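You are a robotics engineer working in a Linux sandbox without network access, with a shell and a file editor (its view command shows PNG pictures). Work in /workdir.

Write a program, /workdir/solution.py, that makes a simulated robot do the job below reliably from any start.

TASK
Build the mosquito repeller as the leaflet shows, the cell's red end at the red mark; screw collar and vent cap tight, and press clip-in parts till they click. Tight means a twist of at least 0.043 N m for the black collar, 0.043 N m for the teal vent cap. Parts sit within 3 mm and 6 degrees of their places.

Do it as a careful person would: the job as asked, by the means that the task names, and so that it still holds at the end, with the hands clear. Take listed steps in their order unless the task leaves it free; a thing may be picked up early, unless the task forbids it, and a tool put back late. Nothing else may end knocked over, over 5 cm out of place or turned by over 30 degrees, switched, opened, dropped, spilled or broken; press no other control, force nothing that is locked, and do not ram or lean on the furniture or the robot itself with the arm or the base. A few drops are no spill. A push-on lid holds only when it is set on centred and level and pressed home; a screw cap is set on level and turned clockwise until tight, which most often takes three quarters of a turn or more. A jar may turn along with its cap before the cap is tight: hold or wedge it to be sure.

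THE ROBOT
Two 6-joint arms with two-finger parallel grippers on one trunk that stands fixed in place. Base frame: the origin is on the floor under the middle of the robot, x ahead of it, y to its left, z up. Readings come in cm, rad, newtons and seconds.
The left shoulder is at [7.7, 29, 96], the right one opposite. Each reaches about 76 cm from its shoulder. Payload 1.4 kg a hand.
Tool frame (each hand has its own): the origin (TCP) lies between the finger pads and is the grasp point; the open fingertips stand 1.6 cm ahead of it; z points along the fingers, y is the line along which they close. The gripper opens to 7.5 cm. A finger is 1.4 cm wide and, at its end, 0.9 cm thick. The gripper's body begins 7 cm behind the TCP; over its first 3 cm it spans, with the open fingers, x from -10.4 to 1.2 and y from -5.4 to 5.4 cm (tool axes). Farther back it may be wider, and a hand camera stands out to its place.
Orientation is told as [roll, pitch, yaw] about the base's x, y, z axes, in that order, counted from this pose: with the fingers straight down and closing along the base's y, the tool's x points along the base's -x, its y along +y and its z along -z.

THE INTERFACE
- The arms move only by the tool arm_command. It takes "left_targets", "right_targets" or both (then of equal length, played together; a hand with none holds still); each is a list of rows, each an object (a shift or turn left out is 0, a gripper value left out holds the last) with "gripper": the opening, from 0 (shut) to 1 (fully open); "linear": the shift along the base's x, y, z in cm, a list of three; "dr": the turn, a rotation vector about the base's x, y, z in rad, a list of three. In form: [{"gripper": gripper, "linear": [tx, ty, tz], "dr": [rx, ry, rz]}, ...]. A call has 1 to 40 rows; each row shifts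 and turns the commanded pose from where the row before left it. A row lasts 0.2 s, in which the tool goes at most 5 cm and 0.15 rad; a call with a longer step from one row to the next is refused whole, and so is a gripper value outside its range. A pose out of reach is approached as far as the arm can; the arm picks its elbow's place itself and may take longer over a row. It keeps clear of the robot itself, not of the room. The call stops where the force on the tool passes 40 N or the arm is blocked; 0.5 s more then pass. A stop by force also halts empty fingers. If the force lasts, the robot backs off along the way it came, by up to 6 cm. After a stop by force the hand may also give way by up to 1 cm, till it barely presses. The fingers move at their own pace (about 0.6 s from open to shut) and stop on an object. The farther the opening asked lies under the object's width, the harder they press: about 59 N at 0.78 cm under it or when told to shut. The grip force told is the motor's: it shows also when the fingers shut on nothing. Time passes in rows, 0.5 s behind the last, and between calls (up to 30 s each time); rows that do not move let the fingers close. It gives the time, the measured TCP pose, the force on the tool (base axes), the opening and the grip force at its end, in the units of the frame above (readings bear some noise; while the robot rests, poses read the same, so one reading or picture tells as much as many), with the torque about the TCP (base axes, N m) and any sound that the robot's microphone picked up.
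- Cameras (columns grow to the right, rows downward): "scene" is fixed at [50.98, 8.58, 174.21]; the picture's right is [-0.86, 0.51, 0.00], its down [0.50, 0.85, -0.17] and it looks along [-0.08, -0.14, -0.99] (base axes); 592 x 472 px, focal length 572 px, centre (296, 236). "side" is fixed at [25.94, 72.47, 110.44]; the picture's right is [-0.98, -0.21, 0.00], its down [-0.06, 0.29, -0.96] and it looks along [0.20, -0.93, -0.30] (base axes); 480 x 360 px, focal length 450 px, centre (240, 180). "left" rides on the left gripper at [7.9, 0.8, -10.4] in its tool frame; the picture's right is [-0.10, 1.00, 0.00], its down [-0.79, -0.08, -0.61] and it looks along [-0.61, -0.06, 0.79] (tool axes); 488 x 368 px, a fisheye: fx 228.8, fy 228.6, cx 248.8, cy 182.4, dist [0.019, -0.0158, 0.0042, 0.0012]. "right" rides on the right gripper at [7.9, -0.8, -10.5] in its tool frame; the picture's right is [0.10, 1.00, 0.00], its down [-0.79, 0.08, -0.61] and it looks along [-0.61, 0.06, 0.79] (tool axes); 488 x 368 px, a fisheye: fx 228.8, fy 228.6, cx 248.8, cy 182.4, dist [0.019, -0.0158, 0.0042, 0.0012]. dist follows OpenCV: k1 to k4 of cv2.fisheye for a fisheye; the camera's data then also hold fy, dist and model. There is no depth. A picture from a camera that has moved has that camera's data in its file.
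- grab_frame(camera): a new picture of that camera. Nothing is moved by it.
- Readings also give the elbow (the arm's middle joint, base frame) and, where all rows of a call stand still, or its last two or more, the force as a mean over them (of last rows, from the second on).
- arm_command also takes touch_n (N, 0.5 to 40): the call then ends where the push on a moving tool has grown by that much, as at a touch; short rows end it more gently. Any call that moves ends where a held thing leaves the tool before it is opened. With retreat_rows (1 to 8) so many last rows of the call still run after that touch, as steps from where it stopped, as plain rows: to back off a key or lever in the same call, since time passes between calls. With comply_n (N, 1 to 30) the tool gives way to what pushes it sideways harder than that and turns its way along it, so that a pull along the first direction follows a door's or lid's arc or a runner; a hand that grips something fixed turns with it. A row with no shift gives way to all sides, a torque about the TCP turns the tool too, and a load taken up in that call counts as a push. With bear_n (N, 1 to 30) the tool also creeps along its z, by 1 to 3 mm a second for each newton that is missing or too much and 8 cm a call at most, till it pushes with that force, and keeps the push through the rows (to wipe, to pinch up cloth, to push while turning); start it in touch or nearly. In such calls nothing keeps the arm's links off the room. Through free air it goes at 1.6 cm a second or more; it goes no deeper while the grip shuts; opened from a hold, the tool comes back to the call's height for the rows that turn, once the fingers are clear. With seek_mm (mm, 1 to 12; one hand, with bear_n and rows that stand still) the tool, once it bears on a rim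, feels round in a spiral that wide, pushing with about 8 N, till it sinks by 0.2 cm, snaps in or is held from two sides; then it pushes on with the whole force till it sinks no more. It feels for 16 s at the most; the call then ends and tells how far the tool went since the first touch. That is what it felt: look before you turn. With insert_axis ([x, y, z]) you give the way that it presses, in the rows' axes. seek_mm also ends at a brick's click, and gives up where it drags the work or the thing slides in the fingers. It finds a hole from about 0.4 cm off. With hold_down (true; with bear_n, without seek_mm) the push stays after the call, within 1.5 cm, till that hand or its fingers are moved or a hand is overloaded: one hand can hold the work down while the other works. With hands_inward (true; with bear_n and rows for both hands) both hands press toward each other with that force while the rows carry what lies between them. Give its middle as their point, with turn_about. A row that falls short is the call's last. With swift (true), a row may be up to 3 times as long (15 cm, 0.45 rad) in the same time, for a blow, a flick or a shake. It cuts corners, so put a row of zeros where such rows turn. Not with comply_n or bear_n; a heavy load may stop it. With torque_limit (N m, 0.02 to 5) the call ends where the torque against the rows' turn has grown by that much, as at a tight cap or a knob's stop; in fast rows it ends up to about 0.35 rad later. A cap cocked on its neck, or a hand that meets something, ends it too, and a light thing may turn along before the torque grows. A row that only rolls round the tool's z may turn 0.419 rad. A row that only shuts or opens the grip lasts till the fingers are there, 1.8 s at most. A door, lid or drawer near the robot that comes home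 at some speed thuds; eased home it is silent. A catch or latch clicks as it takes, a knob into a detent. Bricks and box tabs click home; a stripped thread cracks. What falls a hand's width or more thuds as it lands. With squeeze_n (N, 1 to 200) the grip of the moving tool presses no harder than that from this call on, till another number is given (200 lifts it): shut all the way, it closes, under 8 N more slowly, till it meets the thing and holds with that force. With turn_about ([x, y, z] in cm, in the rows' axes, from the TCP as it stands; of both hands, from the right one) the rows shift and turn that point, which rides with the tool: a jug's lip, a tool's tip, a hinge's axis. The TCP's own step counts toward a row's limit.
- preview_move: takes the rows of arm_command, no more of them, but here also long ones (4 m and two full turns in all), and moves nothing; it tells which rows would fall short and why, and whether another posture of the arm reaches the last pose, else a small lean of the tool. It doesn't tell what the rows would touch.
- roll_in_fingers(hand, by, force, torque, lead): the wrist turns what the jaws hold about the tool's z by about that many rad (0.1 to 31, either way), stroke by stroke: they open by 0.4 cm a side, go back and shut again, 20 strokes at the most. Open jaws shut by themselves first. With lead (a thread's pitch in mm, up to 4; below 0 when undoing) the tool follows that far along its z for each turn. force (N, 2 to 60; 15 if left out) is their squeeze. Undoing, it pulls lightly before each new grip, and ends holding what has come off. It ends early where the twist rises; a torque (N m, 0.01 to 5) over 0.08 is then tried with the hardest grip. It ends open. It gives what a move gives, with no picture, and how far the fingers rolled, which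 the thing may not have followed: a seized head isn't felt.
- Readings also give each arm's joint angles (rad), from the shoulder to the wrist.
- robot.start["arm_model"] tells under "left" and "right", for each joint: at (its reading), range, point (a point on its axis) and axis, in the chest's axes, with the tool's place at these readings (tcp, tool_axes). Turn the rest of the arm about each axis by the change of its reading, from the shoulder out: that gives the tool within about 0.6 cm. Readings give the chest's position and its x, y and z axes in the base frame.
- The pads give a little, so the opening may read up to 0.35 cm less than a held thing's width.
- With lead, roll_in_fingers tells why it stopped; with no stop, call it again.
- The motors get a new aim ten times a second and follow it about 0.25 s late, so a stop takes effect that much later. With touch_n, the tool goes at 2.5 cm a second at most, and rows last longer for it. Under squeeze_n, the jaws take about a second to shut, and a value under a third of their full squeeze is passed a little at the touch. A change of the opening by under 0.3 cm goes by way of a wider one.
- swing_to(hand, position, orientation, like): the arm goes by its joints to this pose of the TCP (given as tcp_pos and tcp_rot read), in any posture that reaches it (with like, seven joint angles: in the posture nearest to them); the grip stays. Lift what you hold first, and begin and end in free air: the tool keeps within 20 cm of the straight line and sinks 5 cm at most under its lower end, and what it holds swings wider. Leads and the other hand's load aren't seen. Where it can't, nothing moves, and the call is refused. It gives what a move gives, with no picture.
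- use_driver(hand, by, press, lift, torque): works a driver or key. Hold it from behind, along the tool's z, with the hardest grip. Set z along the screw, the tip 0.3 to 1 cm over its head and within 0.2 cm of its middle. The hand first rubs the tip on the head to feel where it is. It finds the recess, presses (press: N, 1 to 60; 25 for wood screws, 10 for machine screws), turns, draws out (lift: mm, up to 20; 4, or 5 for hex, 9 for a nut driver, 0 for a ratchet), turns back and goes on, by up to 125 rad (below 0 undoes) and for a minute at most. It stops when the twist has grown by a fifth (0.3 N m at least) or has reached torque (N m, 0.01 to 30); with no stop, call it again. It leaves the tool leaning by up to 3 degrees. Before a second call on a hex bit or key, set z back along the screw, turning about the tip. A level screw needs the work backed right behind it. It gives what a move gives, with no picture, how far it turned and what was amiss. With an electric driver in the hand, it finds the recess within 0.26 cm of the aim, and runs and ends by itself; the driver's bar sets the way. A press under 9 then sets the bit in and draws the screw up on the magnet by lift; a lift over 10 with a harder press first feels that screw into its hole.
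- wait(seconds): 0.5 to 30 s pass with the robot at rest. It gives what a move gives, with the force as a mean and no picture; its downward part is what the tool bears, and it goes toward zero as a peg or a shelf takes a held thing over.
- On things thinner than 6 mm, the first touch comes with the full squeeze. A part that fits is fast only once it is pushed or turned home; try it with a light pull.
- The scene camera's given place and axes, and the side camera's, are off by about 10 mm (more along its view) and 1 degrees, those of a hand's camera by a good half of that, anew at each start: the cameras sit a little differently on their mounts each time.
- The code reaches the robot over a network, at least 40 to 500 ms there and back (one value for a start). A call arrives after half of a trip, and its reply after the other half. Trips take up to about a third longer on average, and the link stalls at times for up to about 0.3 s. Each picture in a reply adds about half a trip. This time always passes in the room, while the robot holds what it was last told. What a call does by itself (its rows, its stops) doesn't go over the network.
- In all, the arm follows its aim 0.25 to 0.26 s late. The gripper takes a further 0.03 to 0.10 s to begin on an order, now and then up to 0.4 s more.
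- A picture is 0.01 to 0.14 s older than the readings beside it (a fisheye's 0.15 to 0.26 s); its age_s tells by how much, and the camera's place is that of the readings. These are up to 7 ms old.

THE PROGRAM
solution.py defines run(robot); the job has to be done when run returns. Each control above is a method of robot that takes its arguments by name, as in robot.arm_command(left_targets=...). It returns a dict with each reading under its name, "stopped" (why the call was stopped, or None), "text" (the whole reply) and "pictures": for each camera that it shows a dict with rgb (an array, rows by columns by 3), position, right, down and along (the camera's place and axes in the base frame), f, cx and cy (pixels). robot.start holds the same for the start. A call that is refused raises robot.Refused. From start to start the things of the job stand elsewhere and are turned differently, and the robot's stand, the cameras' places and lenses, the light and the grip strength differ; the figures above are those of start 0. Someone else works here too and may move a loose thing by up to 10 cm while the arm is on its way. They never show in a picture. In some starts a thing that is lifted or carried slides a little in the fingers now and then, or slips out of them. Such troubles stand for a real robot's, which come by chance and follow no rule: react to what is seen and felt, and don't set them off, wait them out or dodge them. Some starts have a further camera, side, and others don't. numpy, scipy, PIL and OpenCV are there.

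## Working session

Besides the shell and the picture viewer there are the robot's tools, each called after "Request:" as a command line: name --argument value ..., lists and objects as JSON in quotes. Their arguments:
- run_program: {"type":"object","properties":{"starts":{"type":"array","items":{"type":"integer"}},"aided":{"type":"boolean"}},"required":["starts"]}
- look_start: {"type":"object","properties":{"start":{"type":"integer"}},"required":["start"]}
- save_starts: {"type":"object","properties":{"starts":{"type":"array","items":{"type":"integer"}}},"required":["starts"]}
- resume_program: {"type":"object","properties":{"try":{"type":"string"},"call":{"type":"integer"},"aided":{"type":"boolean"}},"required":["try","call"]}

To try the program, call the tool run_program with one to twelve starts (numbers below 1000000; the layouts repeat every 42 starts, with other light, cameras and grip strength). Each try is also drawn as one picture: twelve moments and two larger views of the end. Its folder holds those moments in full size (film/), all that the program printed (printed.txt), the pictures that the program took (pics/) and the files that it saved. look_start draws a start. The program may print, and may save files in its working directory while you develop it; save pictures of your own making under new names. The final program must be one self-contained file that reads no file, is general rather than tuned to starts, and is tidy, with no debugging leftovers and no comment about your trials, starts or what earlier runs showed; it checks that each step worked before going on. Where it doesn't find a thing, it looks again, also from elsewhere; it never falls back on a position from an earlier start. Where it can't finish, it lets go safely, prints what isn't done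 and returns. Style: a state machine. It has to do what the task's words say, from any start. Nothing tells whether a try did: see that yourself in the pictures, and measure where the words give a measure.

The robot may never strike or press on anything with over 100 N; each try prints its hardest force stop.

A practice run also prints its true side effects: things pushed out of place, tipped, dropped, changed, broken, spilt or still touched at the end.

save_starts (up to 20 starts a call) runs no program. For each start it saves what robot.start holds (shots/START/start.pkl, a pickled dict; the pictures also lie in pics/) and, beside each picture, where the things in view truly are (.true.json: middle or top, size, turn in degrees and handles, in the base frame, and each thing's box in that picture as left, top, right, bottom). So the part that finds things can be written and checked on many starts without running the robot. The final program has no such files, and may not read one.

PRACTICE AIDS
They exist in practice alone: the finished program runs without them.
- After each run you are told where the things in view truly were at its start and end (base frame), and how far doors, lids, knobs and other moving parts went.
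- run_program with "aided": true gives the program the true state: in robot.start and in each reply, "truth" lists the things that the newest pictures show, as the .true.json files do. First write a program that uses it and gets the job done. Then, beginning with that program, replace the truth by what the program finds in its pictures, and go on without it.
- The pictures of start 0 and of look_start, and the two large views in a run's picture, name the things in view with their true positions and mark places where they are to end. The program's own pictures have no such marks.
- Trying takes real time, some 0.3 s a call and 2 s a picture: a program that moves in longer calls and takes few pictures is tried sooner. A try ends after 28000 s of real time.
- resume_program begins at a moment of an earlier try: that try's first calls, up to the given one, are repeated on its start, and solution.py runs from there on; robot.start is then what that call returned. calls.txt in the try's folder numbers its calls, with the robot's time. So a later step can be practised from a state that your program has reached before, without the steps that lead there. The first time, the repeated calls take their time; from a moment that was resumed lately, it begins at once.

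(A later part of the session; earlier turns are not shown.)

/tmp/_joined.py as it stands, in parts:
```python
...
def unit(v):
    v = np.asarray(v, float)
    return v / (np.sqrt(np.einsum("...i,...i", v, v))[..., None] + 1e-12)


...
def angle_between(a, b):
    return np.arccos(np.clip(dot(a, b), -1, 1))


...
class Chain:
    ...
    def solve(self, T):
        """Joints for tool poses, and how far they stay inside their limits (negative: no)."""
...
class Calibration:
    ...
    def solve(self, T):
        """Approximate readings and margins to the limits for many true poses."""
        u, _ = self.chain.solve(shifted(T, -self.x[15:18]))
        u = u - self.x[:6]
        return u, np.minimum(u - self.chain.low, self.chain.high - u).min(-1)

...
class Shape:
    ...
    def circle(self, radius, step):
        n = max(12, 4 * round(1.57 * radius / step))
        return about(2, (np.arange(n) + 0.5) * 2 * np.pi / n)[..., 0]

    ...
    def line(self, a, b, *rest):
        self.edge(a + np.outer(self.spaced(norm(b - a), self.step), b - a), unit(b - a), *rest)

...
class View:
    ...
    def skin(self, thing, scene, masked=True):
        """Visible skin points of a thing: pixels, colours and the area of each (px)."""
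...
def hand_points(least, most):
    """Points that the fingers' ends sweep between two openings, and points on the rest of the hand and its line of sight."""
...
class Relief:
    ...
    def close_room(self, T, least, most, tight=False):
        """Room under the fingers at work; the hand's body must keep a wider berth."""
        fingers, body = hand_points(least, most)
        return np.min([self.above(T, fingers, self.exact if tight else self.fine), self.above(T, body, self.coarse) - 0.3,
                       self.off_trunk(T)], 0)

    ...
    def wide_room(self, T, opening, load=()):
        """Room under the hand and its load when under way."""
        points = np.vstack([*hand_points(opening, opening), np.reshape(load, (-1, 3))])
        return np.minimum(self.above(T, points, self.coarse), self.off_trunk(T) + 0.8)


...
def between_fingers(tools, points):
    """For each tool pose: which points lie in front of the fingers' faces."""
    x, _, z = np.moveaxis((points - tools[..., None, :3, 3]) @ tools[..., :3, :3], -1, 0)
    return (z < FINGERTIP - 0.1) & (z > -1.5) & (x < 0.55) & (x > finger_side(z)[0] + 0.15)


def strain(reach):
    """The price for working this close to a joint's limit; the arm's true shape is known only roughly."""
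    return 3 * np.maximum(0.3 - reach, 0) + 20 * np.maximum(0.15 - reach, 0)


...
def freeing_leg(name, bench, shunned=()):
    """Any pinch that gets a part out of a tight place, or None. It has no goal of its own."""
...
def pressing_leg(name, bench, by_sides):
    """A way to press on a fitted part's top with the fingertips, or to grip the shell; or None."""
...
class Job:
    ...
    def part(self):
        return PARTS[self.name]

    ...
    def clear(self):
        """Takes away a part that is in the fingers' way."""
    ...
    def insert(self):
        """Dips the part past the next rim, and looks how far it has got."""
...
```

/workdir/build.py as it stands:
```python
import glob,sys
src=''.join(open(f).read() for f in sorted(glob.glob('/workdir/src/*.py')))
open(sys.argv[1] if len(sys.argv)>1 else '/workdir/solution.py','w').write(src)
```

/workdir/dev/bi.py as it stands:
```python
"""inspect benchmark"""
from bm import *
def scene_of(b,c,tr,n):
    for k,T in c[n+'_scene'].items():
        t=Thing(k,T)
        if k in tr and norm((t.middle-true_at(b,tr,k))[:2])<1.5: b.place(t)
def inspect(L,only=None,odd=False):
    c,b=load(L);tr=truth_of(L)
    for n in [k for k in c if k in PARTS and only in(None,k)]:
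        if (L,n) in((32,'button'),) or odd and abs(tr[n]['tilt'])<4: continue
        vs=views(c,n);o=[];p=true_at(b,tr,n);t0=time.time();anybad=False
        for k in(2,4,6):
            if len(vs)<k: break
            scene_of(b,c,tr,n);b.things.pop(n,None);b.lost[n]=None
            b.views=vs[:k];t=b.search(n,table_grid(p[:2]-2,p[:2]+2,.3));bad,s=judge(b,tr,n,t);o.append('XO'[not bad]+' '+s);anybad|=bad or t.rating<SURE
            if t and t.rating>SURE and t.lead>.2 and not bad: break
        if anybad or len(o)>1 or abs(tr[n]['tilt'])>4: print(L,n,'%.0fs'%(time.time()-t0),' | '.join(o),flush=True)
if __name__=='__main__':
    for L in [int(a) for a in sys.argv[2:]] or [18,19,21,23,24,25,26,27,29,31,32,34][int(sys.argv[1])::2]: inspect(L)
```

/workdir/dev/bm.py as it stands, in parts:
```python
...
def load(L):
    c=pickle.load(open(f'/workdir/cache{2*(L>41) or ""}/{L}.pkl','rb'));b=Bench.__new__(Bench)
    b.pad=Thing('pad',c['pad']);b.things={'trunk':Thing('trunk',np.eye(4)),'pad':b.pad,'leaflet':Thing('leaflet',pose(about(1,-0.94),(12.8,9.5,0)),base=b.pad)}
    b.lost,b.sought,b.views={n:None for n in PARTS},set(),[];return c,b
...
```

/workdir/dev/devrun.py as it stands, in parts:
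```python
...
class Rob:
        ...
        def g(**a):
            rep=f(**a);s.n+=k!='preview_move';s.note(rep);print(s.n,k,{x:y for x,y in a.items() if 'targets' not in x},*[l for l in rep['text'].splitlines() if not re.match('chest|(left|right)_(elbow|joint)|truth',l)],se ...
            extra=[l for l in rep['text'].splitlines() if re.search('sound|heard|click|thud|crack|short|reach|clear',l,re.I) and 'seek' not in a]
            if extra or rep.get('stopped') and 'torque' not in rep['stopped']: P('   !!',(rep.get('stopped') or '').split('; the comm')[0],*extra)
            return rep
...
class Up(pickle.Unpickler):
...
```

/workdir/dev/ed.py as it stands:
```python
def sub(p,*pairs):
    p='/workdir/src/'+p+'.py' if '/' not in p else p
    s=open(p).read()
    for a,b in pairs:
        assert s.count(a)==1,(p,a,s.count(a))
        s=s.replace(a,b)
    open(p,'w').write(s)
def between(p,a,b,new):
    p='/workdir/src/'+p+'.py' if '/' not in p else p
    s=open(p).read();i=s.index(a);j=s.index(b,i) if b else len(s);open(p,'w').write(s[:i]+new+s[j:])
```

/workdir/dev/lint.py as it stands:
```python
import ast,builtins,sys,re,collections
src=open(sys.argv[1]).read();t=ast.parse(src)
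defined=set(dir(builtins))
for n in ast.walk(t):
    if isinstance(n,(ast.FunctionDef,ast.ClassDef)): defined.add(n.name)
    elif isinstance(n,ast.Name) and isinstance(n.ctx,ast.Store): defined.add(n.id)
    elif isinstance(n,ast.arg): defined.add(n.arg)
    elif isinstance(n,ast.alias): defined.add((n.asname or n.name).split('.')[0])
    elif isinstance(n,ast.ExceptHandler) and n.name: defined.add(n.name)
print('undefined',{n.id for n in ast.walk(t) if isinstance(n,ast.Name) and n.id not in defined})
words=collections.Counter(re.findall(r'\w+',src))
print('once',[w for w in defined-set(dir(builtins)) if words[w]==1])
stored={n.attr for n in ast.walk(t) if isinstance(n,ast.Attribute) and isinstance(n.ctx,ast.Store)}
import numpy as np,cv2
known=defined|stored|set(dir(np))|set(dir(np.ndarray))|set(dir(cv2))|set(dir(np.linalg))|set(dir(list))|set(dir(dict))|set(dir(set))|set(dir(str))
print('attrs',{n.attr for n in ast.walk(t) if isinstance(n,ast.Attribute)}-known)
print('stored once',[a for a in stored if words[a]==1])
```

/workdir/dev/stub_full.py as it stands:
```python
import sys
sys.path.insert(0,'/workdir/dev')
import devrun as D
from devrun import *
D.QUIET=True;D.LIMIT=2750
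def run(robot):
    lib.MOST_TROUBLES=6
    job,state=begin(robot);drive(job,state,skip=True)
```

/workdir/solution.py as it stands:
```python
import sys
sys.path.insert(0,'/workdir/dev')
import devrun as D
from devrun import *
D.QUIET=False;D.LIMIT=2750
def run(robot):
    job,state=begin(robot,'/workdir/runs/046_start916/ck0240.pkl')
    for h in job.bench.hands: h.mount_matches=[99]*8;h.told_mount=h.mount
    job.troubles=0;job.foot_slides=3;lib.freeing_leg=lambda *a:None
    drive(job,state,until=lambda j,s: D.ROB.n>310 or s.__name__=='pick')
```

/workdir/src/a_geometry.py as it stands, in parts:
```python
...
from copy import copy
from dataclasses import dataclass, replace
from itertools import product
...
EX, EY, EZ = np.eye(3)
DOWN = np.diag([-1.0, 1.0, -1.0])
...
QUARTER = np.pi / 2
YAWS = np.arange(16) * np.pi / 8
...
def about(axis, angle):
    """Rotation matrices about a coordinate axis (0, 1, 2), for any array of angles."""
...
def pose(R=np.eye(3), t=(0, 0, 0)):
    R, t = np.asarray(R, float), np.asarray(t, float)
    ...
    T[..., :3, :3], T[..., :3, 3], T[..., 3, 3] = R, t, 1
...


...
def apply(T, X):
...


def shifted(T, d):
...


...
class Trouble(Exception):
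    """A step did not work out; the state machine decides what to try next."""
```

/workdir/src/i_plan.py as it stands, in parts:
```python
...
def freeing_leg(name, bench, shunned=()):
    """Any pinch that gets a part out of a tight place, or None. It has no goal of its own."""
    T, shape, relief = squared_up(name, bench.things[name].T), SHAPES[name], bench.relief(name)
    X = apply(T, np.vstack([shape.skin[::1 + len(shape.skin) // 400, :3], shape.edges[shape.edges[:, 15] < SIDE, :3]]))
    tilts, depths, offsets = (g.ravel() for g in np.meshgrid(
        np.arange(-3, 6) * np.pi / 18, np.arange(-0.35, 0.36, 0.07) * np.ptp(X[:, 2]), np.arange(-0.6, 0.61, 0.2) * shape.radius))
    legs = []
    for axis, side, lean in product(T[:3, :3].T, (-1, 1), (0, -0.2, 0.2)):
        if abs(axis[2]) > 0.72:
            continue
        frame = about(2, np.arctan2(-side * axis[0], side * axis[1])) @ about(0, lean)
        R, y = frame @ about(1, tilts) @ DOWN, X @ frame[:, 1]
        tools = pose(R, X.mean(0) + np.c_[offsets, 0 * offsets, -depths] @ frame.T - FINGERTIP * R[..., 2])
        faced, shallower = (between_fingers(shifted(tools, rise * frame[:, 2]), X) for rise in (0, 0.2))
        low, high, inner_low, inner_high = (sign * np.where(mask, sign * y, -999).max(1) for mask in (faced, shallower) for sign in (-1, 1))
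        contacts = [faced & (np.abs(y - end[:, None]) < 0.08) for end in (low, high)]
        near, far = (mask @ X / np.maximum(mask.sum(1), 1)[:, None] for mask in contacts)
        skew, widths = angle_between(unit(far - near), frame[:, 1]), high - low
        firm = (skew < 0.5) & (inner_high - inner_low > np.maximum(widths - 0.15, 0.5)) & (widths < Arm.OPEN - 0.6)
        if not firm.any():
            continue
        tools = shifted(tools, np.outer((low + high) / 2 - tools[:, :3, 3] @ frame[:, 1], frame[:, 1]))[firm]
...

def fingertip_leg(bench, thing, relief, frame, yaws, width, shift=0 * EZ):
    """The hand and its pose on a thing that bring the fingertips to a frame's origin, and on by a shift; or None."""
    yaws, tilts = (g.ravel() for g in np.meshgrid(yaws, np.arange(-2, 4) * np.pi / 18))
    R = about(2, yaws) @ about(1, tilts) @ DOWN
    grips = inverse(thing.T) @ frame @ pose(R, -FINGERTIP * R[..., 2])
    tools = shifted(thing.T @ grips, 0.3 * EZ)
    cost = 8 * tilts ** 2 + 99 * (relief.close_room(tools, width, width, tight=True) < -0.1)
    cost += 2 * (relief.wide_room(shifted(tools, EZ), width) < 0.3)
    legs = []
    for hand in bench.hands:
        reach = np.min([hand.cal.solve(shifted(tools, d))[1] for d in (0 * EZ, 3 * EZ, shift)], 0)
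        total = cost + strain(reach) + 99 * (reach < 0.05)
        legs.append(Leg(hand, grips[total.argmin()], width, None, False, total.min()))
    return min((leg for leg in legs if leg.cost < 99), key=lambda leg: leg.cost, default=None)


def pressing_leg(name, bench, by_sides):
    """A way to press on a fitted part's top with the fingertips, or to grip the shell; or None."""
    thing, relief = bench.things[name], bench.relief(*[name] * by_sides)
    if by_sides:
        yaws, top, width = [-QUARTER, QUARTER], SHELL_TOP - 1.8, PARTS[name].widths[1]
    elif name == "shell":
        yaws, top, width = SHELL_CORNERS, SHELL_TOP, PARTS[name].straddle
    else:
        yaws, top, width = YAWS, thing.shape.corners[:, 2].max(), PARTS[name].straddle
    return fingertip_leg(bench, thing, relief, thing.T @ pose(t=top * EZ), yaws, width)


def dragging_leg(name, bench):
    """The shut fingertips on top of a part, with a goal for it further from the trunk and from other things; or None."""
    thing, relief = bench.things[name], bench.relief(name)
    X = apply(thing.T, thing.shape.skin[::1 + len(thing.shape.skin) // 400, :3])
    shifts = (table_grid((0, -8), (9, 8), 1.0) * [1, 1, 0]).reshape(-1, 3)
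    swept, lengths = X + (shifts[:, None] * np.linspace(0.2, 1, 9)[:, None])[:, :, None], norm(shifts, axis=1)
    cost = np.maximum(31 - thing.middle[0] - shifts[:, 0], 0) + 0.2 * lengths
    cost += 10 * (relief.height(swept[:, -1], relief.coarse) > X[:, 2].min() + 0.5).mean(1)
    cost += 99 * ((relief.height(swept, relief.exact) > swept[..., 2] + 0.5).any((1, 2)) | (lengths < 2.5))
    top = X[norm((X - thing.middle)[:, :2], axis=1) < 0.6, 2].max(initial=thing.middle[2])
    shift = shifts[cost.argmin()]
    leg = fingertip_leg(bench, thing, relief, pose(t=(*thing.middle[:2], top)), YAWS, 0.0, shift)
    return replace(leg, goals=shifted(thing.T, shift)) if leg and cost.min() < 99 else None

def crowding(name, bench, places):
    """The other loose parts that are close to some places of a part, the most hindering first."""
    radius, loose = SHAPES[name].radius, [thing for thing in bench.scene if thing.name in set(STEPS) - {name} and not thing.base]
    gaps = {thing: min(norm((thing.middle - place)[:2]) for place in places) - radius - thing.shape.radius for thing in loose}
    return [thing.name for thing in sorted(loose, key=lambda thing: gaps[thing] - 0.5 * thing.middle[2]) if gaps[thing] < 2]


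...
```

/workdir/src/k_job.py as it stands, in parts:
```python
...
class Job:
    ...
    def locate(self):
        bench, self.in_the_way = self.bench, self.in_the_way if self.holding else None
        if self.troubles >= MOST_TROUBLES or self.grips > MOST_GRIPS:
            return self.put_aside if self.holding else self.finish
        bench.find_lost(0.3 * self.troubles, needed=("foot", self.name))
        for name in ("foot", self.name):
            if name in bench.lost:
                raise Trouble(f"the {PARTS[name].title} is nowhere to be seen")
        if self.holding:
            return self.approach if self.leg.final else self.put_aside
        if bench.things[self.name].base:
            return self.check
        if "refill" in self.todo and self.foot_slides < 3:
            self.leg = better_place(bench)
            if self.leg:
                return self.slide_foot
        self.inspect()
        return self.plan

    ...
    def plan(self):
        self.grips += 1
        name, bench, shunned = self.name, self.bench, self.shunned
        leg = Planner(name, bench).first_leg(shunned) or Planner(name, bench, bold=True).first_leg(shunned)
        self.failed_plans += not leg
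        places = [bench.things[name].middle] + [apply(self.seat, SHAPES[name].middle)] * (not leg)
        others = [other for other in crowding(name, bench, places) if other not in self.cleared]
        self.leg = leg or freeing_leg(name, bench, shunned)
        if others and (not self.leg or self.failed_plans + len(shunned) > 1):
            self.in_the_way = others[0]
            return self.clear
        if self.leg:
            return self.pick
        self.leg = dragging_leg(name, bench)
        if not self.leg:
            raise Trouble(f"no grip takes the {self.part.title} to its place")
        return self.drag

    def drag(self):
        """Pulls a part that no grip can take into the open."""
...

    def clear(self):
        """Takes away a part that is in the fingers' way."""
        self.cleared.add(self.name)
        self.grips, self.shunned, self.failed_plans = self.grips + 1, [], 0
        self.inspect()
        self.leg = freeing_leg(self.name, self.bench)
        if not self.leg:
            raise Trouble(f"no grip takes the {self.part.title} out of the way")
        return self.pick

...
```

View /workdir/v/a.png

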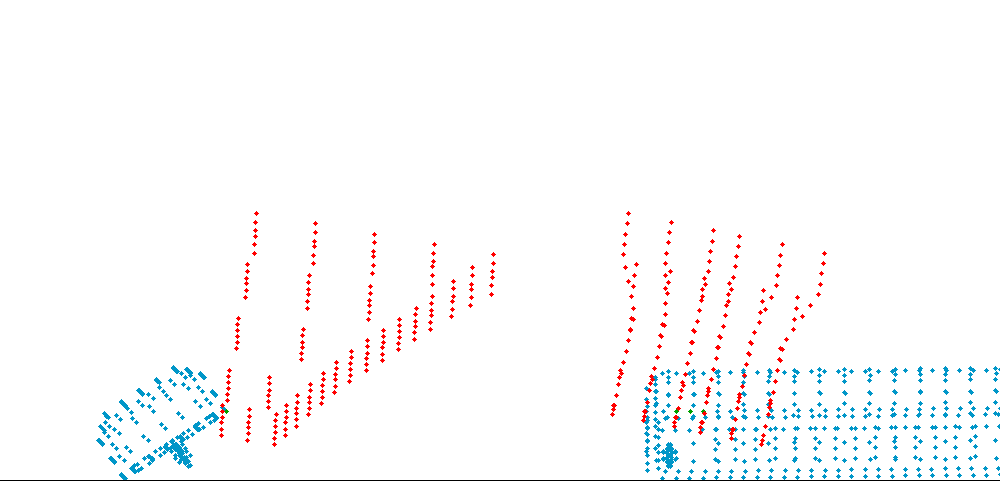

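```bash
cd /workdir/dev && cp ../src_v046/a_geometry.py /tmp/a_old.py; sed -i 's/from dataclasses import dataclass, replace$/from dataclasses import dataclass/' ../src/a_geometry.py; cat > _e.py <<'E'
from ed import *
between('i_plan','def fingertip_leg','def crowding','''def pressing_leg(name, bench, by_sides):
    """The hand and its pose for pressing on a fitted part's top with the fingertips, or for gripping the shell; or None."""
    thing, relief = bench.things[name], bench.relief(*[name] * by_sides)
    if by_sides:
        yaws, top, width = [-QUARTER, QUARTER], SHELL_TOP - 1.8, PARTS[name].widths[1]
    elif name == "shell":
        yaws, top, width = SHELL_CORNERS, SHELL_TOP, PARTS[name].straddle
    else:
        yaws, top, width = YAWS, thing.shape.corners[:, 2].max(), PARTS[name].straddle
    yaws, tilts = (g.ravel() for g in np.meshgrid(yaws, np.arange(-2, 4) * np.pi / 18))
    R = about(2, yaws) @ about(1, tilts) @ DOWN
    grips = pose(R, top * EZ - FINGERTIP * R[..., 2])
    tools = shifted(thing.T @ grips, 0.3 * EZ)
    cost = 8 * tilts ** 2 + 99 * (relief.close_room(tools, width, width, tight=True) < -0.1)
    cost += 2 * (relief.wide_room(shifted(tools, EZ), width) < 0.3)
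    legs = []
    for hand in bench.hands:
        reach = np.minimum(hand.cal.solve(tools)[1], hand.cal.solve(shifted(tools, 3 * EZ))[1])
        total = cost + strain(reach) + 99 * (reach < 0.05)
        legs.append(Leg(hand, grips[total.argmin()], width, None, False, total.min()))
    return min((leg for leg in legs if leg.cost < 99), key=lambda leg: leg.cost, default=None)


''')
between('k_job','        if self.leg:\n            return self.pick\n        self.leg = dragging_leg','    def clear(self)','''        if not self.leg:
            raise Trouble(f"no grip takes the {self.part.title} to its place")
        return self.pick

''')
sub('i_plan',('''    for axis, side, lean in product(T[:3, :3].T, (-1, 1), (0, -0.2, 0.2)):
        if abs(axis[2]) > 0.72:
            continue
''','''    for axis, side, lean in product(T[:3, :3].T, (-1, 1), (0, -0.2, 0.2, -0.5, 0.5, -0.8, 0.8)):
        if abs(np.arcsin(np.clip(side * axis[2], -1, 1)) - lean) > (0.8 if abs(lean) < 0.3 else 0.45) or abs(axis[2]) > 0.97:
            continue
'''),('shifted(tools, rise * frame[:, 2])','shifted(tools, rise * (frame[:, 2] - R[..., 0]))'))
E
python3 _e.py; cat > _t.py <<'E'
import sys;sys.path.insert(0,'/workdir/dev')
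from devrun import *
import time
ims=[]
for f in ('046_start916/ck0201','047_start916/ck0303','046_start916/ck0256'):
    job,state,n,truth=Up(open(f'/workdir/runs/{f}.pkl','rb')).load()
    b=job.bench;t=b.things['cover'];t0=time.time();leg=freeing_leg('cover',b)
    print(f,np.round(t.middle,1),np.round(t.T[:3,2],2),time.time()-t0)
    if not leg: print(None);continue
    T=t.T@leg.grip;print(np.round(T[:3],2),leg.hand.name,leg.width,leg.cost)
    X=apply(t.T,np.vstack([t.shape.skin[:,:3],t.shape.edges[:,:3]]))
    im=np.full((300,1000,3),255,np.uint8)
    f,_=hand_points(leg.width,leg.width+1);F=apply(T,f);m=between_fingers(T,X)
    for k,(a,c) in enumerate(((0,18),(1,-33))):
        for P_,col in ((X,(200,150,0)),(X[m],(0,160,0)),(F,(0,0,255))):
            for p in P_: cv2.circle(im,(int(500*k+(p[a]-c)*40),int(280-(p[2]-75)*40)),2,col,-1)
    cv2.line(im,(0,280),(1000,280),0);ims.append(im)
cv2.imwrite('/workdir/v/a.png',cv2.vconcat(ims))
E
OMP_NUM_THREADS=1 python3 _t.py
```

```text
046_start916/ck0201 [ 21.8 -25.3  75.9] [-0.43 -0.02  0.9 ] 1.9708821773529053
[[  0.04  -0.98  -0.2   22.08]
 [ -1.    -0.04  -0.01 -25.28]
 [  0.     0.2   -0.98  77.28]] right 2.686099905734775 1.3054541684634209
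047_start916/ck0303 [ 21.6 -25.3  76.2] [-0.55 -0.01  0.84] 2.051348924636841
[[ -0.86  -0.01  -0.5   21.49]
 [ -0.11   0.98   0.17 -27.23]
 [  0.49   0.2   -0.85  78.12]] right 5.632950916253513 2.431795979810228
046_start916/ck0256 [ 21.  -25.2  75.9] [-0.34 -0.03  0.94] 1.9571292400360107
[[ -0.86  -0.07  -0.51  20.99]
 [ -0.16   0.98   0.14 -27.36]
 [  0.49   0.2   -0.85  77.76]] right 5.122964074705012 1.9968461303716318
```

View /workdir/v/a.png

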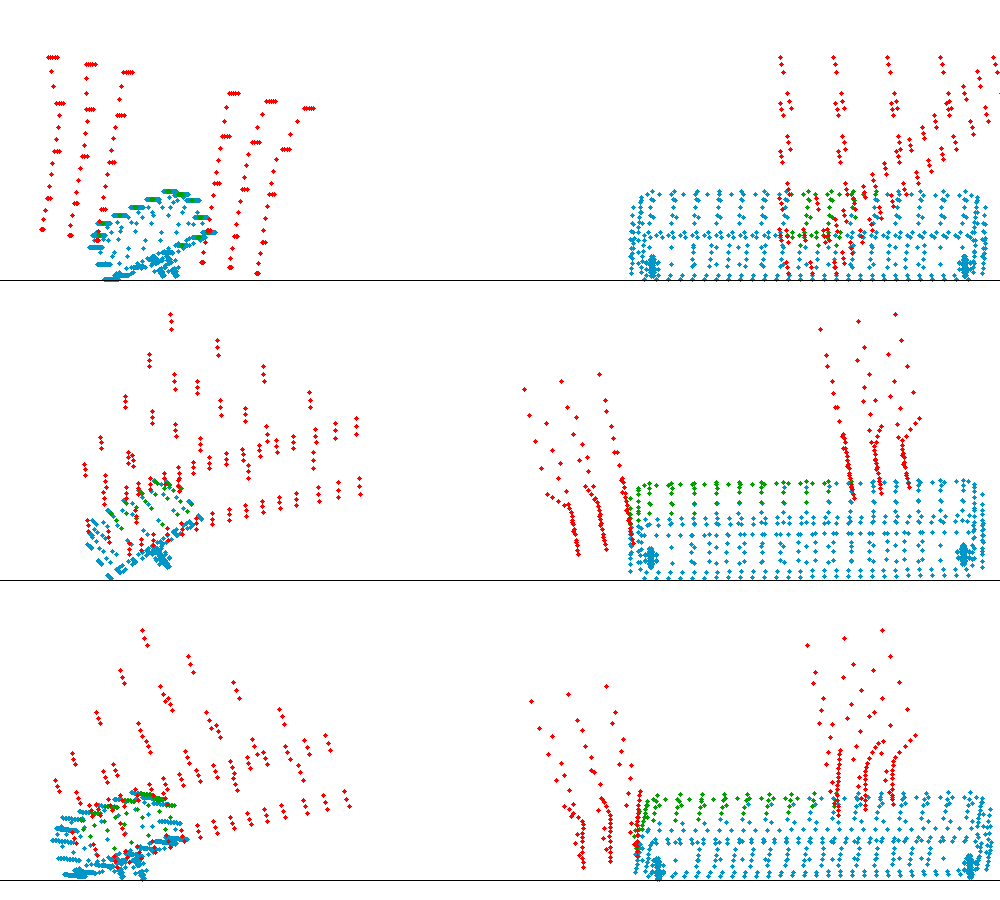

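```bash
cd /workdir/dev && cat > _e.py <<'E'
from ed import *
between('i_plan','        faced, shallower =','        if not firm.any()','''        masks = np.array([between_fingers(shifted(tools, 0.2 * way), X) for way in (0 * EZ, frame[:, 2], -R[..., 0])])
        lows, highs = (sign * np.where(masks, sign * y, -999).max(2) for sign in (-1, 1))
        low, high = lows[0], highs[0]
        contacts = [masks[0] & (np.abs(y - end[:, None]) < 0.08) for end in (low, high)]
        near, far = (mask @ X / np.maximum(mask.sum(1), 1)[:, None] for mask in contacts)
        skew, widths = angle_between(unit(far - near), frame[:, 1]), high - low
        firm = (skew < 0.5) & ((highs - lows).min(0) > np.maximum(widths - 0.15, 0.5)) & (widths < Arm.OPEN - 0.6)
''')
E
python3 _e.py; OMP_NUM_THREADS=1 python3 _t.py
```

```text
046_start916/ck0201 [ 21.8 -25.3  75.9] [-0.43 -0.02  0.9 ] 2.612807035446167
[[  0.04  -0.98  -0.2   22.08]
 [ -1.    -0.04  -0.01 -25.28]
 [  0.     0.2   -0.98  77.28]] right 2.686099905734775 1.3054541684634209
047_start916/ck0303 [ 21.6 -25.3  76.2] [-0.55 -0.01  0.84] 2.810819625854492
[[ -0.1   -0.7   -0.71  23.25]
 [ -0.99  -0.02   0.15 -25.57]
 [ -0.12   0.72  -0.69  77.78]] right 1.410321173901302 4.7009252803032435
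046_start916/ck0256 [ 21.  -25.2  75.9] [-0.34 -0.03  0.94] 2.3163013458251953
None
```

View /workdir/v/a.png

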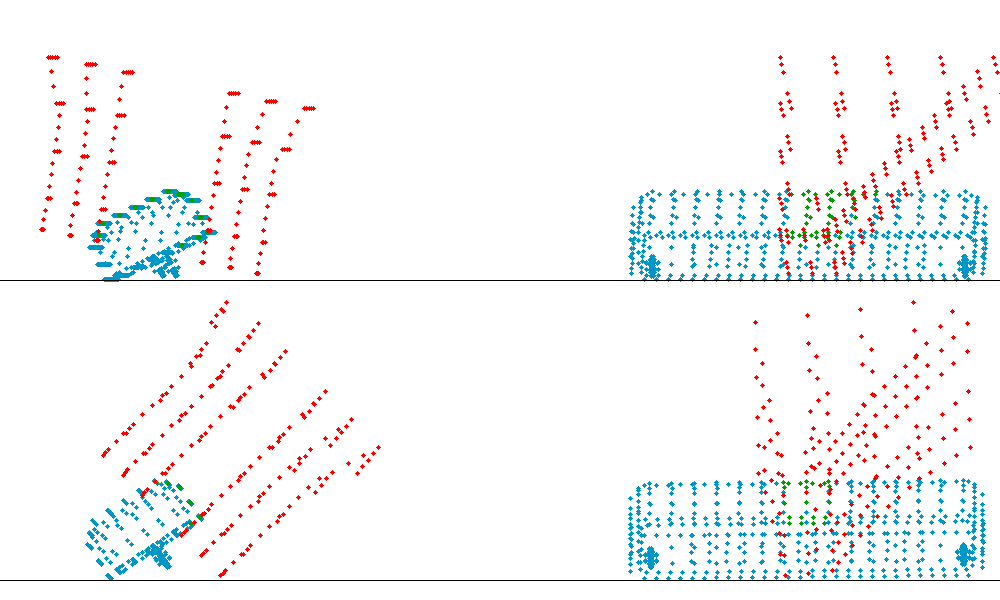

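```bash
cd /workdir/dev && cat bp.py; cat lib.py
```

```text
"""plans for odd parts"""
from bi import *
import devrun as D
Bench.search=D._search
def world(L):
    f=f'/workdir/cache/w{L}.pk'
    if not os.path.exists(f):
        c,b,tr=survey(L)
        for n in PARTS:
            if n in c and abs(tr[n]['tilt'])>4 and len(views(c,n))>1: p=true_at(b,tr,n);b.views=views(c,n)[:4];b.search(n,table_grid(p[:2]-2,p[:2]+2,.3))
        pickle.dump({n:(t.T,t.level,t.snug) for n,t in b.things.items() if n in PARTS},open(f,'wb'))
    c,b=load(L)
    for n,(T,level,snug) in pickle.load(open(f,'rb')).items(): b.place(Thing(n,T,level=level));b.things[n].snug=snug
    b.lost={}
    run=next(r for r in sorted(glob.glob('/workdir/runs/0[34]*'),reverse=True) if int(r.split('start')[1])%42==L and len(glob.glob(r+'/K*'))>7 and r[14:17] in('037','038','041'))
    b.hands=D.replay(sorted(glob.glob(run+'/K*'))[7])[0].hands;return b,truth_of(L)
def plans(L,only=None):
    b,tr=world(L);out=[]
    for k in range(2):
        leg=better_place(b)
        if leg: b.things['foot'].T=leg.goals
    for n in STEPS:
        odd=abs(tr[n]['tilt']-90*(n=='cell'))>4;o=[];t0=time.time()
        if n not in b.things: out.append(n+' LOST');continue
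        for k in range(6 if odd or only else 0):
            t=b.things[n];kind='';leg=Planner(n,b).first_leg()
            if not leg: leg=Planner(n,b,bold=True).first_leg();kind='BOLD '
            if not leg: leg=freeing_leg(n,b);kind='FREE '
            if not leg: o.append('NONE');break
            tool=squared_up(n,t.T)@leg.grip
            o.append(f'{kind}t{tilt(t):.0f} {leg.hand.name[0]} {np.degrees(np.arccos(min(1,-tool[2,2]))):.0f}/{np.degrees(np.arcsin(tool[2,1])):.0f} c{leg.cost:.1f}')
            if leg.final or leg.goals is None: break
            b.place(Thing(n,leg.goals[0],level=True))
        if o and (odd or len(o)>1 or o[0][0]!='t'): out.append(n+': '+' > '.join(o))
        carrier=b.things[PARTS[n].carrier];base=carrier.base or carrier
        b.place(Thing(n,inverse(base.T)@seat_poses(n,carrier)[0],base=base))
    print('P',L,'; '.join(out),flush=True)
if __name__=='__main__':
    for L in [int(a) for a in sys.argv[2:]] or [2,3,4,5,6,7,8,9,11,13,14,15,18,19,21,23,24,25,26,27,29,31,32,34][int(sys.argv[1])::2]: plans(L)
import glob,pickle,os,sys,time
def source(skip=()): return ''.join(open(f).read() for f in sorted(glob.glob('/workdir/src/*.py')) if os.path.basename(f)[0] not in skip)
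open("/tmp/_joined.py","w").write(source());exec(compile(source(),"/tmp/_joined.py","exec"))
np.set_printoptions(precision=2,suppress=True,linewidth=190)
NAMES=dict(foot='weighted heater foot',cell='green heater cell',refill='amber refill',wick='beige wick',cover='teal cell cover',holder='white wick holder',collar='black collar',shell='white heater shell',ring='brown heating ring',cap='teal vent cap',button='orange button cap',lens='green lamp lens',pad='grey parts pad')
SHORT={v:k for k,v in NAMES.items()}
def start_of(s): return pickle.load(open(f'/workdir/shots/{s}/start.pkl','rb'))
def truth_of(s):
    import json
    return {SHORT[t['name']]:t for f in glob.glob(f'/workdir/shots/{s%42}/pics/*.true.json') for t in json.load(open(f))['things'] if t['name'] in SHORT}
def pack(p): return {**p,'rgb':cv2.imencode('.png',p['rgb'])[1]}
def unpack(p): return {**p,'rgb':cv2.imdecode(p['rgb'],1)}
def stream(f):
    with open(f,'rb') as h:
        while True:
            try: yield pickle.load(h)
            except EOFError: return
def tile(ims,cols):
    h=max(i.shape[0] for i in ims);w=max(i.shape[1] for i in ims)
    M=np.zeros((h*((len(ims)+cols-1)//cols),w*cols,3),np.uint8)
    for k,i in enumerate(ims): M[k//cols*h:k//cols*h+i.shape[0],k%cols*w:k%cols*w+i.shape[1]]=i
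    return M
def save(f,im): cv2.imwrite('/workdir/v/'+f,im[...,::-1])
def draw(v,things,z=1,scene=None,at=None,size=None,gain=1,dots=True):
    im=np.clip(v.image*gain*(.6+.4*v.free[...,None]),0,255).astype(np.uint8);o=np.zeros(2)
    if at is not None: o=np.array(at)-size/2/z
    im=cv2.warpAffine(im,np.array([[z,0,-o[0]*z],[0,z,-o[1]*z]],float),(size,size) if size else (int(im.shape[1]*z),int(im.shape[0]*z)),flags=cv2.INTER_CUBIC)
    for t in things if dots else ():
        for u in v.contour(t,things if scene is None else scene)[1]: cv2.circle(im,tuple(np.round((u-o)*z*16).astype(int)),10,(255,0,255),-1,cv2.LINE_AA,4)
    return im
class Fake:
    def __init__(s,st): s.start=st
def closeup(v,X,size,n=260,things=()):
    z=unit(X-v.eye);r=unit(np.cross(z,EZ));dn=np.cross(z,r);a,b=np.meshgrid(*[np.linspace(-size,size,n)]*2)
    uv=v.project(X+a[...,None]*r+b[...,None]*dn).astype(np.float32);im=cv2.remap(v.image,uv,None,cv2.INTER_CUBIC)
    im=(255*np.clip(im/np.percentile(im,99.5),0,1)**.8).astype(np.uint8)
    for t in things:
        Q=v.contour(t,things)[0]-v.eye;Q=Q*(norm(X-v.eye)/(Q@z))[:,None]
        for p in Q: cv2.circle(im,tuple(np.round((np.array([p@r,p@dn])/size+1)/2*(n-1)*16).astype(int)),10,(255,0,255),-1,cv2.LINE_AA,4)
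    return im
```

```bash
cd /workdir/dev && export OMP_NUM_THREADS=1; (timeout 170 python3 bp.py 0 5 27 31 2 18 4 9 25 32 > /tmp/p0 2>&1 & timeout 170 python3 bp.py 0 34 3 7 15 24 29 11 6 23 > /tmp/p1 2>&1; wait); cat /tmp/p0 /tmp/p1 | cut -c1-250
```

```text
P 5 cover: t33 r 33/-33 c9.1 > t0 l 0/0 c1.6; refill: t90 l 40/-0 c6.5 > t0 l 0/0 c0.3; collar: t90 r 30/-1 c6.4 > t0 l 0/0 c0.3
P 27 cover: t34 r 35/34 c10.6 > t0 l 0/0 c2.0
P 31 lens: FREE t180 r 30/0 c2.7
P 2 holder: FREE t90 l 0/-0 c0.2; cap: t22 l 22/-1 c0.6
P 18 holder: t67 l 27/-1 c6.6 > t0 l 0/0 c1.4
P 4 cap: t23 l 23/-1 c0.6
P 9 button: FREE t180 l 0/-0 c0.5; ring: t30 l 30/-17 c1.6; cap: t24 l 24/-17 c1.3
P 25 lens: t9 l 7/-6 c2.5; shell: t91 r 57/-30 c7.7 > t0 l 0/0 c0.3
P 32 lens: t90 r 50/-0 c9.0 > t0 l 0/0 c1.1; button LOST; collar: t90 r 40/0 c10.7 > t0 r 0/0 c3.6 > t0 l 0/0 c0.3; cap: t30 l 30/-21 c1.7
P 34 cover: FREE t26 r 15/11 c1.4
P 3 lens: t66 r 26/0 c6.4 > t0 l 0/0 c1.1
P 7 cover: t13 r 13/-8 c5.2 > t0 l 0/0 c1.3
P 15 lens: t180 r 40/-0 c18.7 > t90 r 50/-1 c8.4 > t0 l 0/0 c1.1; button: t90 l 10/-1 c13.0 > t90 l 50/-0 c9.0 > t0 l 0/0 c1.1; refill: t90 l 40/-0 c6.4 > t0 l 0/0 c0.3
P 24 cover: t180 r 20/-0 c17.2 > t80 l 30/-0 c7.2 > t0 l 0/0 c1.6; cap: t24 l 24/16 c1.0
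P 29 cover: t6 r 14/0 c5.0
P 11 button: FREE t66 l 0/-0 c0.6
P 6 cap: t28 l 28/10 c1.1
P 23 shell: t22 l 22/17 c1.7
```

```bash
cd /workdir && python3 build.py /tmp/s.py && python3 dev/lint.py /tmp/s.py; cd dev; export OMP_NUM_THREADS=1; N=6 python3 smoke.py 046_start908 $(ls ../runs/046_start908/ck* | tail -3 | head -1 | grep -o '[0-9]*.pkl' | tr -d '.pkl' | sed 's/^0*//') press_home,locate "[(setattr(h,'mount_matches',[99]*8)) for h in job.bench.hands];job.pressed=[];job.bench.sounds.append('pop')" 2>&1 | tail -14 | cut -c1-150; cd ..; cp dev/stub_full.py solution.py; rm -rf src_v049; cp -r src src_v049; df -h /workdir | tail -1
```

```text
undefined set()
once []
attrs {'arm_command', 'as_matrix', 'permutation', 'from_matrix', 'integers', 'swing_to', 'default_rng', 'Refused', 'setter', 'from_euler', 'grab_frame', 'from_rotvec', 'as_euler', 'wait', 'as_rotvec'}
stored once []
PRESS_HOME #1120
  #1123 look l NOLOC [0.0 0.0 0.0 0.0 0.0 0.0] shell 0.18 [-8.1 10.4 0.0 0.0 -0.0 1.1]
CHECK #1138
PRESS_HOME #1138
LOCATE #1086
CHECK #1086
PRESS_HOME #1086
  #1089 look l NOLOC [0.0 0.0 0.0 0.0 0.0 0.0] shell 0.24 [-17.7 -4.3 0.0 0.0 -0.0 4.8]
CHECK #1104
PRESS_HOME #1104
  #1107 look l NOLOC [0.0 0.0 0.0 0.0 0.0 0.0] shell 0.12 [1.9 -9.0 0.0 0.1 -0.0 10.3]
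  #1110 look l NOLOC [0.0 0.0 0.0 0.0 0.0 0.0] shell 0.14 [-14.2 -8.0 0.0 -0.0 0.0 7.3]
CHECK #1120
PRESS_HOME #1120
/dev/vda        252G  9.5G   72G  12% /
```

Request:
run_program --starts '[958,927,947,950,955,956]' --aided true

```text
start 958: the program ran to its end; ended at 2751 s after 1297 calls; force stops 0; side effects: mh ring is still touched; picture: runs/049_start958/film.png
truly, at the start (base frame, cm): weighted heater foot middle [27.3, 19.3, 76.6], turned -150.0 degrees; green heater cell middle [39.8, -18.5, 77.1], turned -90.0 degrees; amber refill middle [41.0, -5.7, 79.1], turned -90.0 degrees; beige wick middle [41.0, -12.0, 79.4], turned -90.0 degrees; teal cell cover middle [21.8, -24.8, 76.2], turned -178.0 degrees; white wick holder middle [26.3, 2.3, 76.5], turned -90.0 degrees; black collar middle [31.6, -10.4, 77.5], turned 44.0 degrees; white heater shell middle [41.0, 2.3, 80.1], turned -90.0 degrees; brown heating ring middle [42.7, 12.5, 76.1], turned -116.0 degrees; teal vent cap middle [33.3, 2.3, 77.6], turned -90.0 degrees; orange button cap middle [26.3, -5.7, 76.6], turned -90.0 degrees; green lamp lens middle [34.2, -27.8, 75.8], turned -12.0 degrees; grey parts pad middle [33.8, -7.5, 75.7], turned -90.0 degrees; mosquito repeller leaflet middle [56.5, 2.0, 88.3], turned -90.0 degrees
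truly, at the end (base frame, cm): weighted heater foot middle [34.5, 17.8, 76.6], turned -149.0 degrees; green heater cell middle [32.6, 16.7, 77.4], turned -149.0 degrees; amber refill middle [37.6, 19.6, 79.7], turned 31.0 degrees; beige wick middle [37.6, 19.7, 81.7], turned 84.0 degrees; teal cell cover middle [32.6, 16.6, 77.9], turned -150.0 degrees; white wick holder middle [37.6, 19.6, 82.5], turned -31.0 degrees; black collar middle [37.6, 19.6, 82.4], turned -23.0 degrees; white heater shell middle [37.6, 19.6, 81.1], turned -150.0 degrees; brown heating ring middle [37.7, 19.4, 85.3], turned 45.0 degrees; teal vent cap middle [32.9, 2.1, 77.6], turned -88.0 degrees; orange button cap middle [28.5, 16.5, 77.6], turned 30.0 degrees; green lamp lens middle [30.6, 13.1, 77.6], turned -26.0 degrees; mosquito repeller leaflet middle [59.8, 4.8, 88.3], turned -81.0 degrees; grey parts pad middle [33.8, -7.7, 75.7], turned -88.0 degrees; big white box middle [81.0, 10.1, 81.2], turned -84.0 degrees

start 927: the program ran to its end; ended at 2039 s after 910 calls; force stops 0; side effects: none; picture: runs/049_start927/film.png
truly, at the start (base frame, cm): weighted heater foot middle [56.0, 18.1, 76.6], turned -162.0 degrees; green heater cell middle [59.8, -23.5, 77.1], turned -90.0 degrees; amber refill middle [59.1, -9.8, 79.1], turned -167.0 degrees; beige wick middle [61.0, -17.0, 79.4], turned -90.0 degrees; teal cell cover middle [56.3, -35.1, 75.9], turned 133.0 degrees; white wick holder middle [44.1, 10.9, 75.7], turned 30.0 degrees; black collar middle [50.6, -18.9, 77.5], turned 158.0 degrees; white heater shell middle [60.4, 1.7, 80.1], turned -141.0 degrees; brown heating ring middle [53.8, -10.7, 77.1], turned -90.0 degrees; teal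 vent cap middle [50.8, 4.8, 76.2], turned -25.0 degrees; orange button cap middle [46.3, -10.7, 76.6], turned -90.0 degrees; green lamp lens middle [40.6, -23.6, 75.6], turned -90.0 degrees; grey parts pad middle [53.8, -12.5, 75.7], turned -90.0 degrees
truly, at the end (base frame, cm): weighted heater foot middle [48.2, 23.8, 76.6], turned -163.0 degrees; green heater cell middle [46.1, 23.2, 77.4], turned 17.0 degrees; amber refill middle [51.6, 25.0, 79.7], turned 18.0 degrees; beige wick middle [51.5, 25.0, 81.6], turned -63.0 degrees; teal cell cover middle [46.1, 23.2, 77.9], turned 18.0 degrees; white wick holder middle [51.6, 25.0, 82.5], turned -67.0 degrees; black collar middle [51.6, 25.0, 82.4], turned -165.0 degrees; white heater shell middle [51.6, 24.9, 81.1], turned -162.0 degrees; brown heating ring middle [51.6, 24.9, 84.9], turned -163.0 degrees; teal vent cap middle [51.6, 24.9, 85.4], turned -98.0 degrees; orange button cap middle [42.0, 24.0, 77.6], turned -123.0 degrees; green lamp lens middle [43.2, 20.2, 77.6], turned 163.0 degrees

start 947: the program ran to its end; ended at 1877 s after 850 calls; force stops 0; side effects: none; picture: runs/049_start947/film.png
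truly, at the start (base frame, cm): weighted heater foot middle [44.0, 10.0, 76.6], turned -90.0 degrees; green heater cell middle [49.8, -28.5, 77.1], turned -90.0 degrees; amber refill middle [51.0, -15.7, 79.1], turned -90.0 degrees; beige wick middle [51.0, -22.0, 79.4], turned -90.0 degrees; teal cell cover middle [51.6, -41.2, 75.9], turned 80.0 degrees; white wick holder middle [43.7, -0.6, 75.7], turned -119.0 degrees; black collar middle [41.9, -34.5, 76.1], turned -70.0 degrees; white heater shell middle [51.6, -1.6, 79.8], turned 35.0 degrees; brown heating ring middle [53.2, 10.2, 76.1], turned 134.0 degrees; teal vent cap middle [34.0, 1.4, 76.2], turned 103.0 degrees; orange button cap middle [35.6, 13.3, 75.8], turned 129.0 degrees; green lamp lens middle [32.1, -35.7, 75.8], turned -64.0 degrees; grey parts pad middle [43.8, -17.5, 75.7], turned -90.0 degrees; mosquito repeller leaflet middle [66.5, -8.0, 88.3], turned -90.0 degrees
truly, at the end (base frame, cm): weighted heater foot middle [42.8, 19.5, 76.6], turned -91.0 degrees; green heater cell middle [42.8, 17.4, 77.4], turned -91.0 degrees; amber refill middle [42.9, 23.2, 79.7], turned -91.0 degrees; beige wick middle [42.8, 23.2, 81.7], turned -125.0 degrees; teal cell cover middle [42.8, 17.3, 77.9], turned -90.0 degrees; white wick holder middle [42.9, 23.2, 82.5], turned 17.0 degrees; black collar middle [42.9, 23.2, 82.4], turned -159.0 degrees; white heater shell middle [42.8, 23.1, 81.1], turned 89.0 degrees; brown heating ring middle [42.8, 23.1, 84.9], turned -89.0 degrees; teal vent cap middle [42.8, 23.1, 85.4], turned -101.0 degrees; orange button cap middle [40.8, 13.8, 77.6], turned -166.0 degrees; green lamp lens middle [44.8, 13.7, 77.6], turned 140.0 degrees; grey parts pad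 middle [43.8, -17.5, 75.7], turned -90.0 degrees

start 950: the program ran to its end; ended at 1961 s after 873 calls; force stops 0; side effects: none; picture: runs/049_start950/film.png
truly, at the start (base frame, cm): weighted heater foot middle [43.1, 14.6, 76.6], turned -122.0 degrees; green heater cell middle [49.8, -23.5, 77.1], turned -90.0 degrees; amber refill middle [51.0, -10.7, 79.1], turned -90.0 degrees; beige wick middle [51.0, -17.0, 79.4], turned -90.0 degrees; teal cell cover middle [38.3, -23.5, 76.8], turned -90.0 degrees; white wick holder middle [36.3, -2.8, 76.5], turned -90.0 degrees; black collar middle [40.2, -18.2, 77.5], turned -161.0 degrees; white heater shell middle [51.0, -2.7, 80.1], turned -90.0 degrees; brown heating ring middle [30.6, -10.6, 76.4], turned -90.0 degrees; teal vent cap middle [41.5, -6.4, 77.6], turned -164.0 degrees; orange button cap middle [36.3, -10.7, 76.6], turned -90.0 degrees; green lamp lens middle [34.9, -27.8, 75.8], turned 85.0 degrees; grey parts pad middle [43.8, -12.5, 75.7], turned -90.0 degrees; mosquito repeller leaflet middle [66.5, -3.0, 88.3], turned -90.0 degrees
truly, at the end (base frame, cm): weighted heater foot middle [43.0, 14.6, 76.6], turned -122.0 degrees; green heater cell middle [41.8, 12.9, 77.4], turned -122.0 degrees; amber refill middle [44.9, 17.7, 79.7], turned -122.0 degrees; beige wick middle [44.8, 17.7, 81.7], turned 11.0 degrees; teal cell cover middle [41.9, 12.8, 77.9], turned -122.0 degrees; white wick holder middle [44.9, 17.7, 82.5], turned -153.0 degrees; black collar middle [44.9, 17.7, 82.4], turned 147.0 degrees; white heater shell middle [44.9, 17.7, 81.1], turned -123.0 degrees; brown heating ring middle [44.9, 17.7, 84.9], turned 57.0 degrees; teal vent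 cap middle [44.9, 17.7, 85.4], turned -41.0 degrees; orange button cap middle [38.3, 10.8, 77.6], turned -11.0 degrees; green lamp lens middle [41.7, 8.7, 77.6], turned -151.0 degrees; grey parts pad middle [43.8, -12.5, 75.7], turned -90.0 degrees

start 955: the program ran to its end; ended at 2230 s after 1170 calls; force stops 0; side effects: none; picture: runs/049_start955/film.png
truly, at the start (base frame, cm): weighted heater foot middle [34.5, 25.3, 76.6], turned -99.0 degrees; green heater cell middle [39.8, -13.5, 77.1], turned -90.0 degrees; amber refill middle [42.7, 11.9, 79.1], turned -138.0 degrees; beige wick middle [41.0, -7.0, 79.4], turned -90.0 degrees; teal cell cover middle [36.0, -23.9, 75.9], turned -155.0 degrees; white wick holder middle [43.5, 23.3, 75.7], turned -124.0 degrees; black collar middle [29.2, -19.6, 76.1], turned -64.0 degrees; white heater shell middle [25.2, 10.8, 80.1], turned -18.0 degrees; brown heating ring middle [23.7, 25.6, 76.1], turned -135.0 degrees; teal vent cap middle [35.3, 3.2, 77.6], turned -157.0 degrees; orange button cap middle [24.3, 17.6, 75.8], turned -76.0 degrees; green lamp lens middle [18.7, -14.8, 75.8], turned 167.0 degrees; grey parts pad middle [33.8, -2.5, 75.7], turned -90.0 degrees; mosquito repeller leaflet middle [56.5, 7.0, 88.3], turned -90.0 degrees
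truly, at the end (base frame, cm): weighted heater foot middle [34.4, 25.4, 76.6], turned -99.0 degrees; green heater cell middle [34.1, 23.2, 77.4], turned -99.0 degrees; amber refill middle [35.1, 28.9, 79.7], turned 81.0 degrees; beige wick middle [35.0, 28.9, 81.6], turned -152.0 degrees; teal cell cover middle [34.1, 23.2, 77.9], turned 81.0 degrees; white wick holder middle [35.1, 28.9, 82.5], turned -21.0 degrees; black collar middle [35.1, 28.9, 82.4], turned -118.0 degrees; white heater shell middle [35.0, 28.9, 81.1], turned 80.0 degrees; brown heating ring middle [35.0, 28.9, 84.9], turned -100.0 degrees; teal vent cap middle [35.0, 28.9, 85.4], turned 50.0 degrees; orange button cap middle [31.5, 20.0, 77.6], turned -49.0 degrees; green lamp lens middle [18.7, -14.8, 75.8], turned 167.0 degrees

start 956: the program ran to its end; ended at 2149 s after 1049 calls; force stops 0; side effects: none; picture: runs/049_start956/film.png
truly, at the start (base frame, cm): weighted heater foot middle [46.5, 6.4, 76.6], turned 70.0 degrees; green heater cell middle [54.8, -33.5, 77.1], turned -90.0 degrees; amber refill middle [58.7, -5.1, 77.7], turned -95.0 degrees; beige wick middle [56.0, -27.0, 79.4], turned -90.0 degrees; teal cell cover middle [41.8, -45.2, 75.9], turned 37.0 degrees; white wick holder middle [53.7, -5.5, 75.7], turned 35.0 degrees; black collar middle [34.4, -25.7, 76.3], turned -77.0 degrees; white heater shell middle [55.7, -18.9, 80.1], turned 113.0 degrees; brown heating ring middle [48.8, -20.7, 77.1], turned -90.0 degrees; teal vent cap middle [36.7, -19.3, 77.3], turned 132.0 degrees; orange button cap middle [44.4, -3.6, 75.8], turned 128.0 degrees; green lamp lens middle [35.7, -34.9, 75.6], turned 89.0 degrees; grey parts pad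 middle [48.8, -22.5, 75.7], turned -90.0 degrees; mosquito repeller leaflet middle [71.5, -13.0, 88.3], turned -90.0 degrees
truly, at the end (base frame, cm): weighted heater foot middle [42.1, 14.2, 76.6], turned 70.0 degrees; green heater cell middle [43.0, 16.3, 77.4], turned 70.0 degrees; amber refill middle [40.9, 10.9, 79.7], turned -110.0 degrees; beige wick middle [40.8, 10.9, 81.6], turned -22.0 degrees; teal cell cover middle [42.9, 16.3, 77.9], turned -110.0 degrees; white wick holder middle [40.9, 10.9, 82.5], turned 14.0 degrees; black collar middle [40.9, 10.9, 82.4], turned -175.0 degrees; white heater shell middle [40.9, 10.9, 81.1], turned 69.0 degrees; brown heating ring middle [40.9, 10.9, 84.9], turned -111.0 degrees; teal vent cap middle [40.9, 10.9, 85.4], turned 113.0 degrees; orange button cap middle [46.0, 19.0, 77.6], turned -9.0 degrees; green lamp lens middle [42.3, 20.4, 77.6], turned 38.0 degrees; grey parts pad middle [48.8, -22.5, 75.7], turned -90.0 degrees
```

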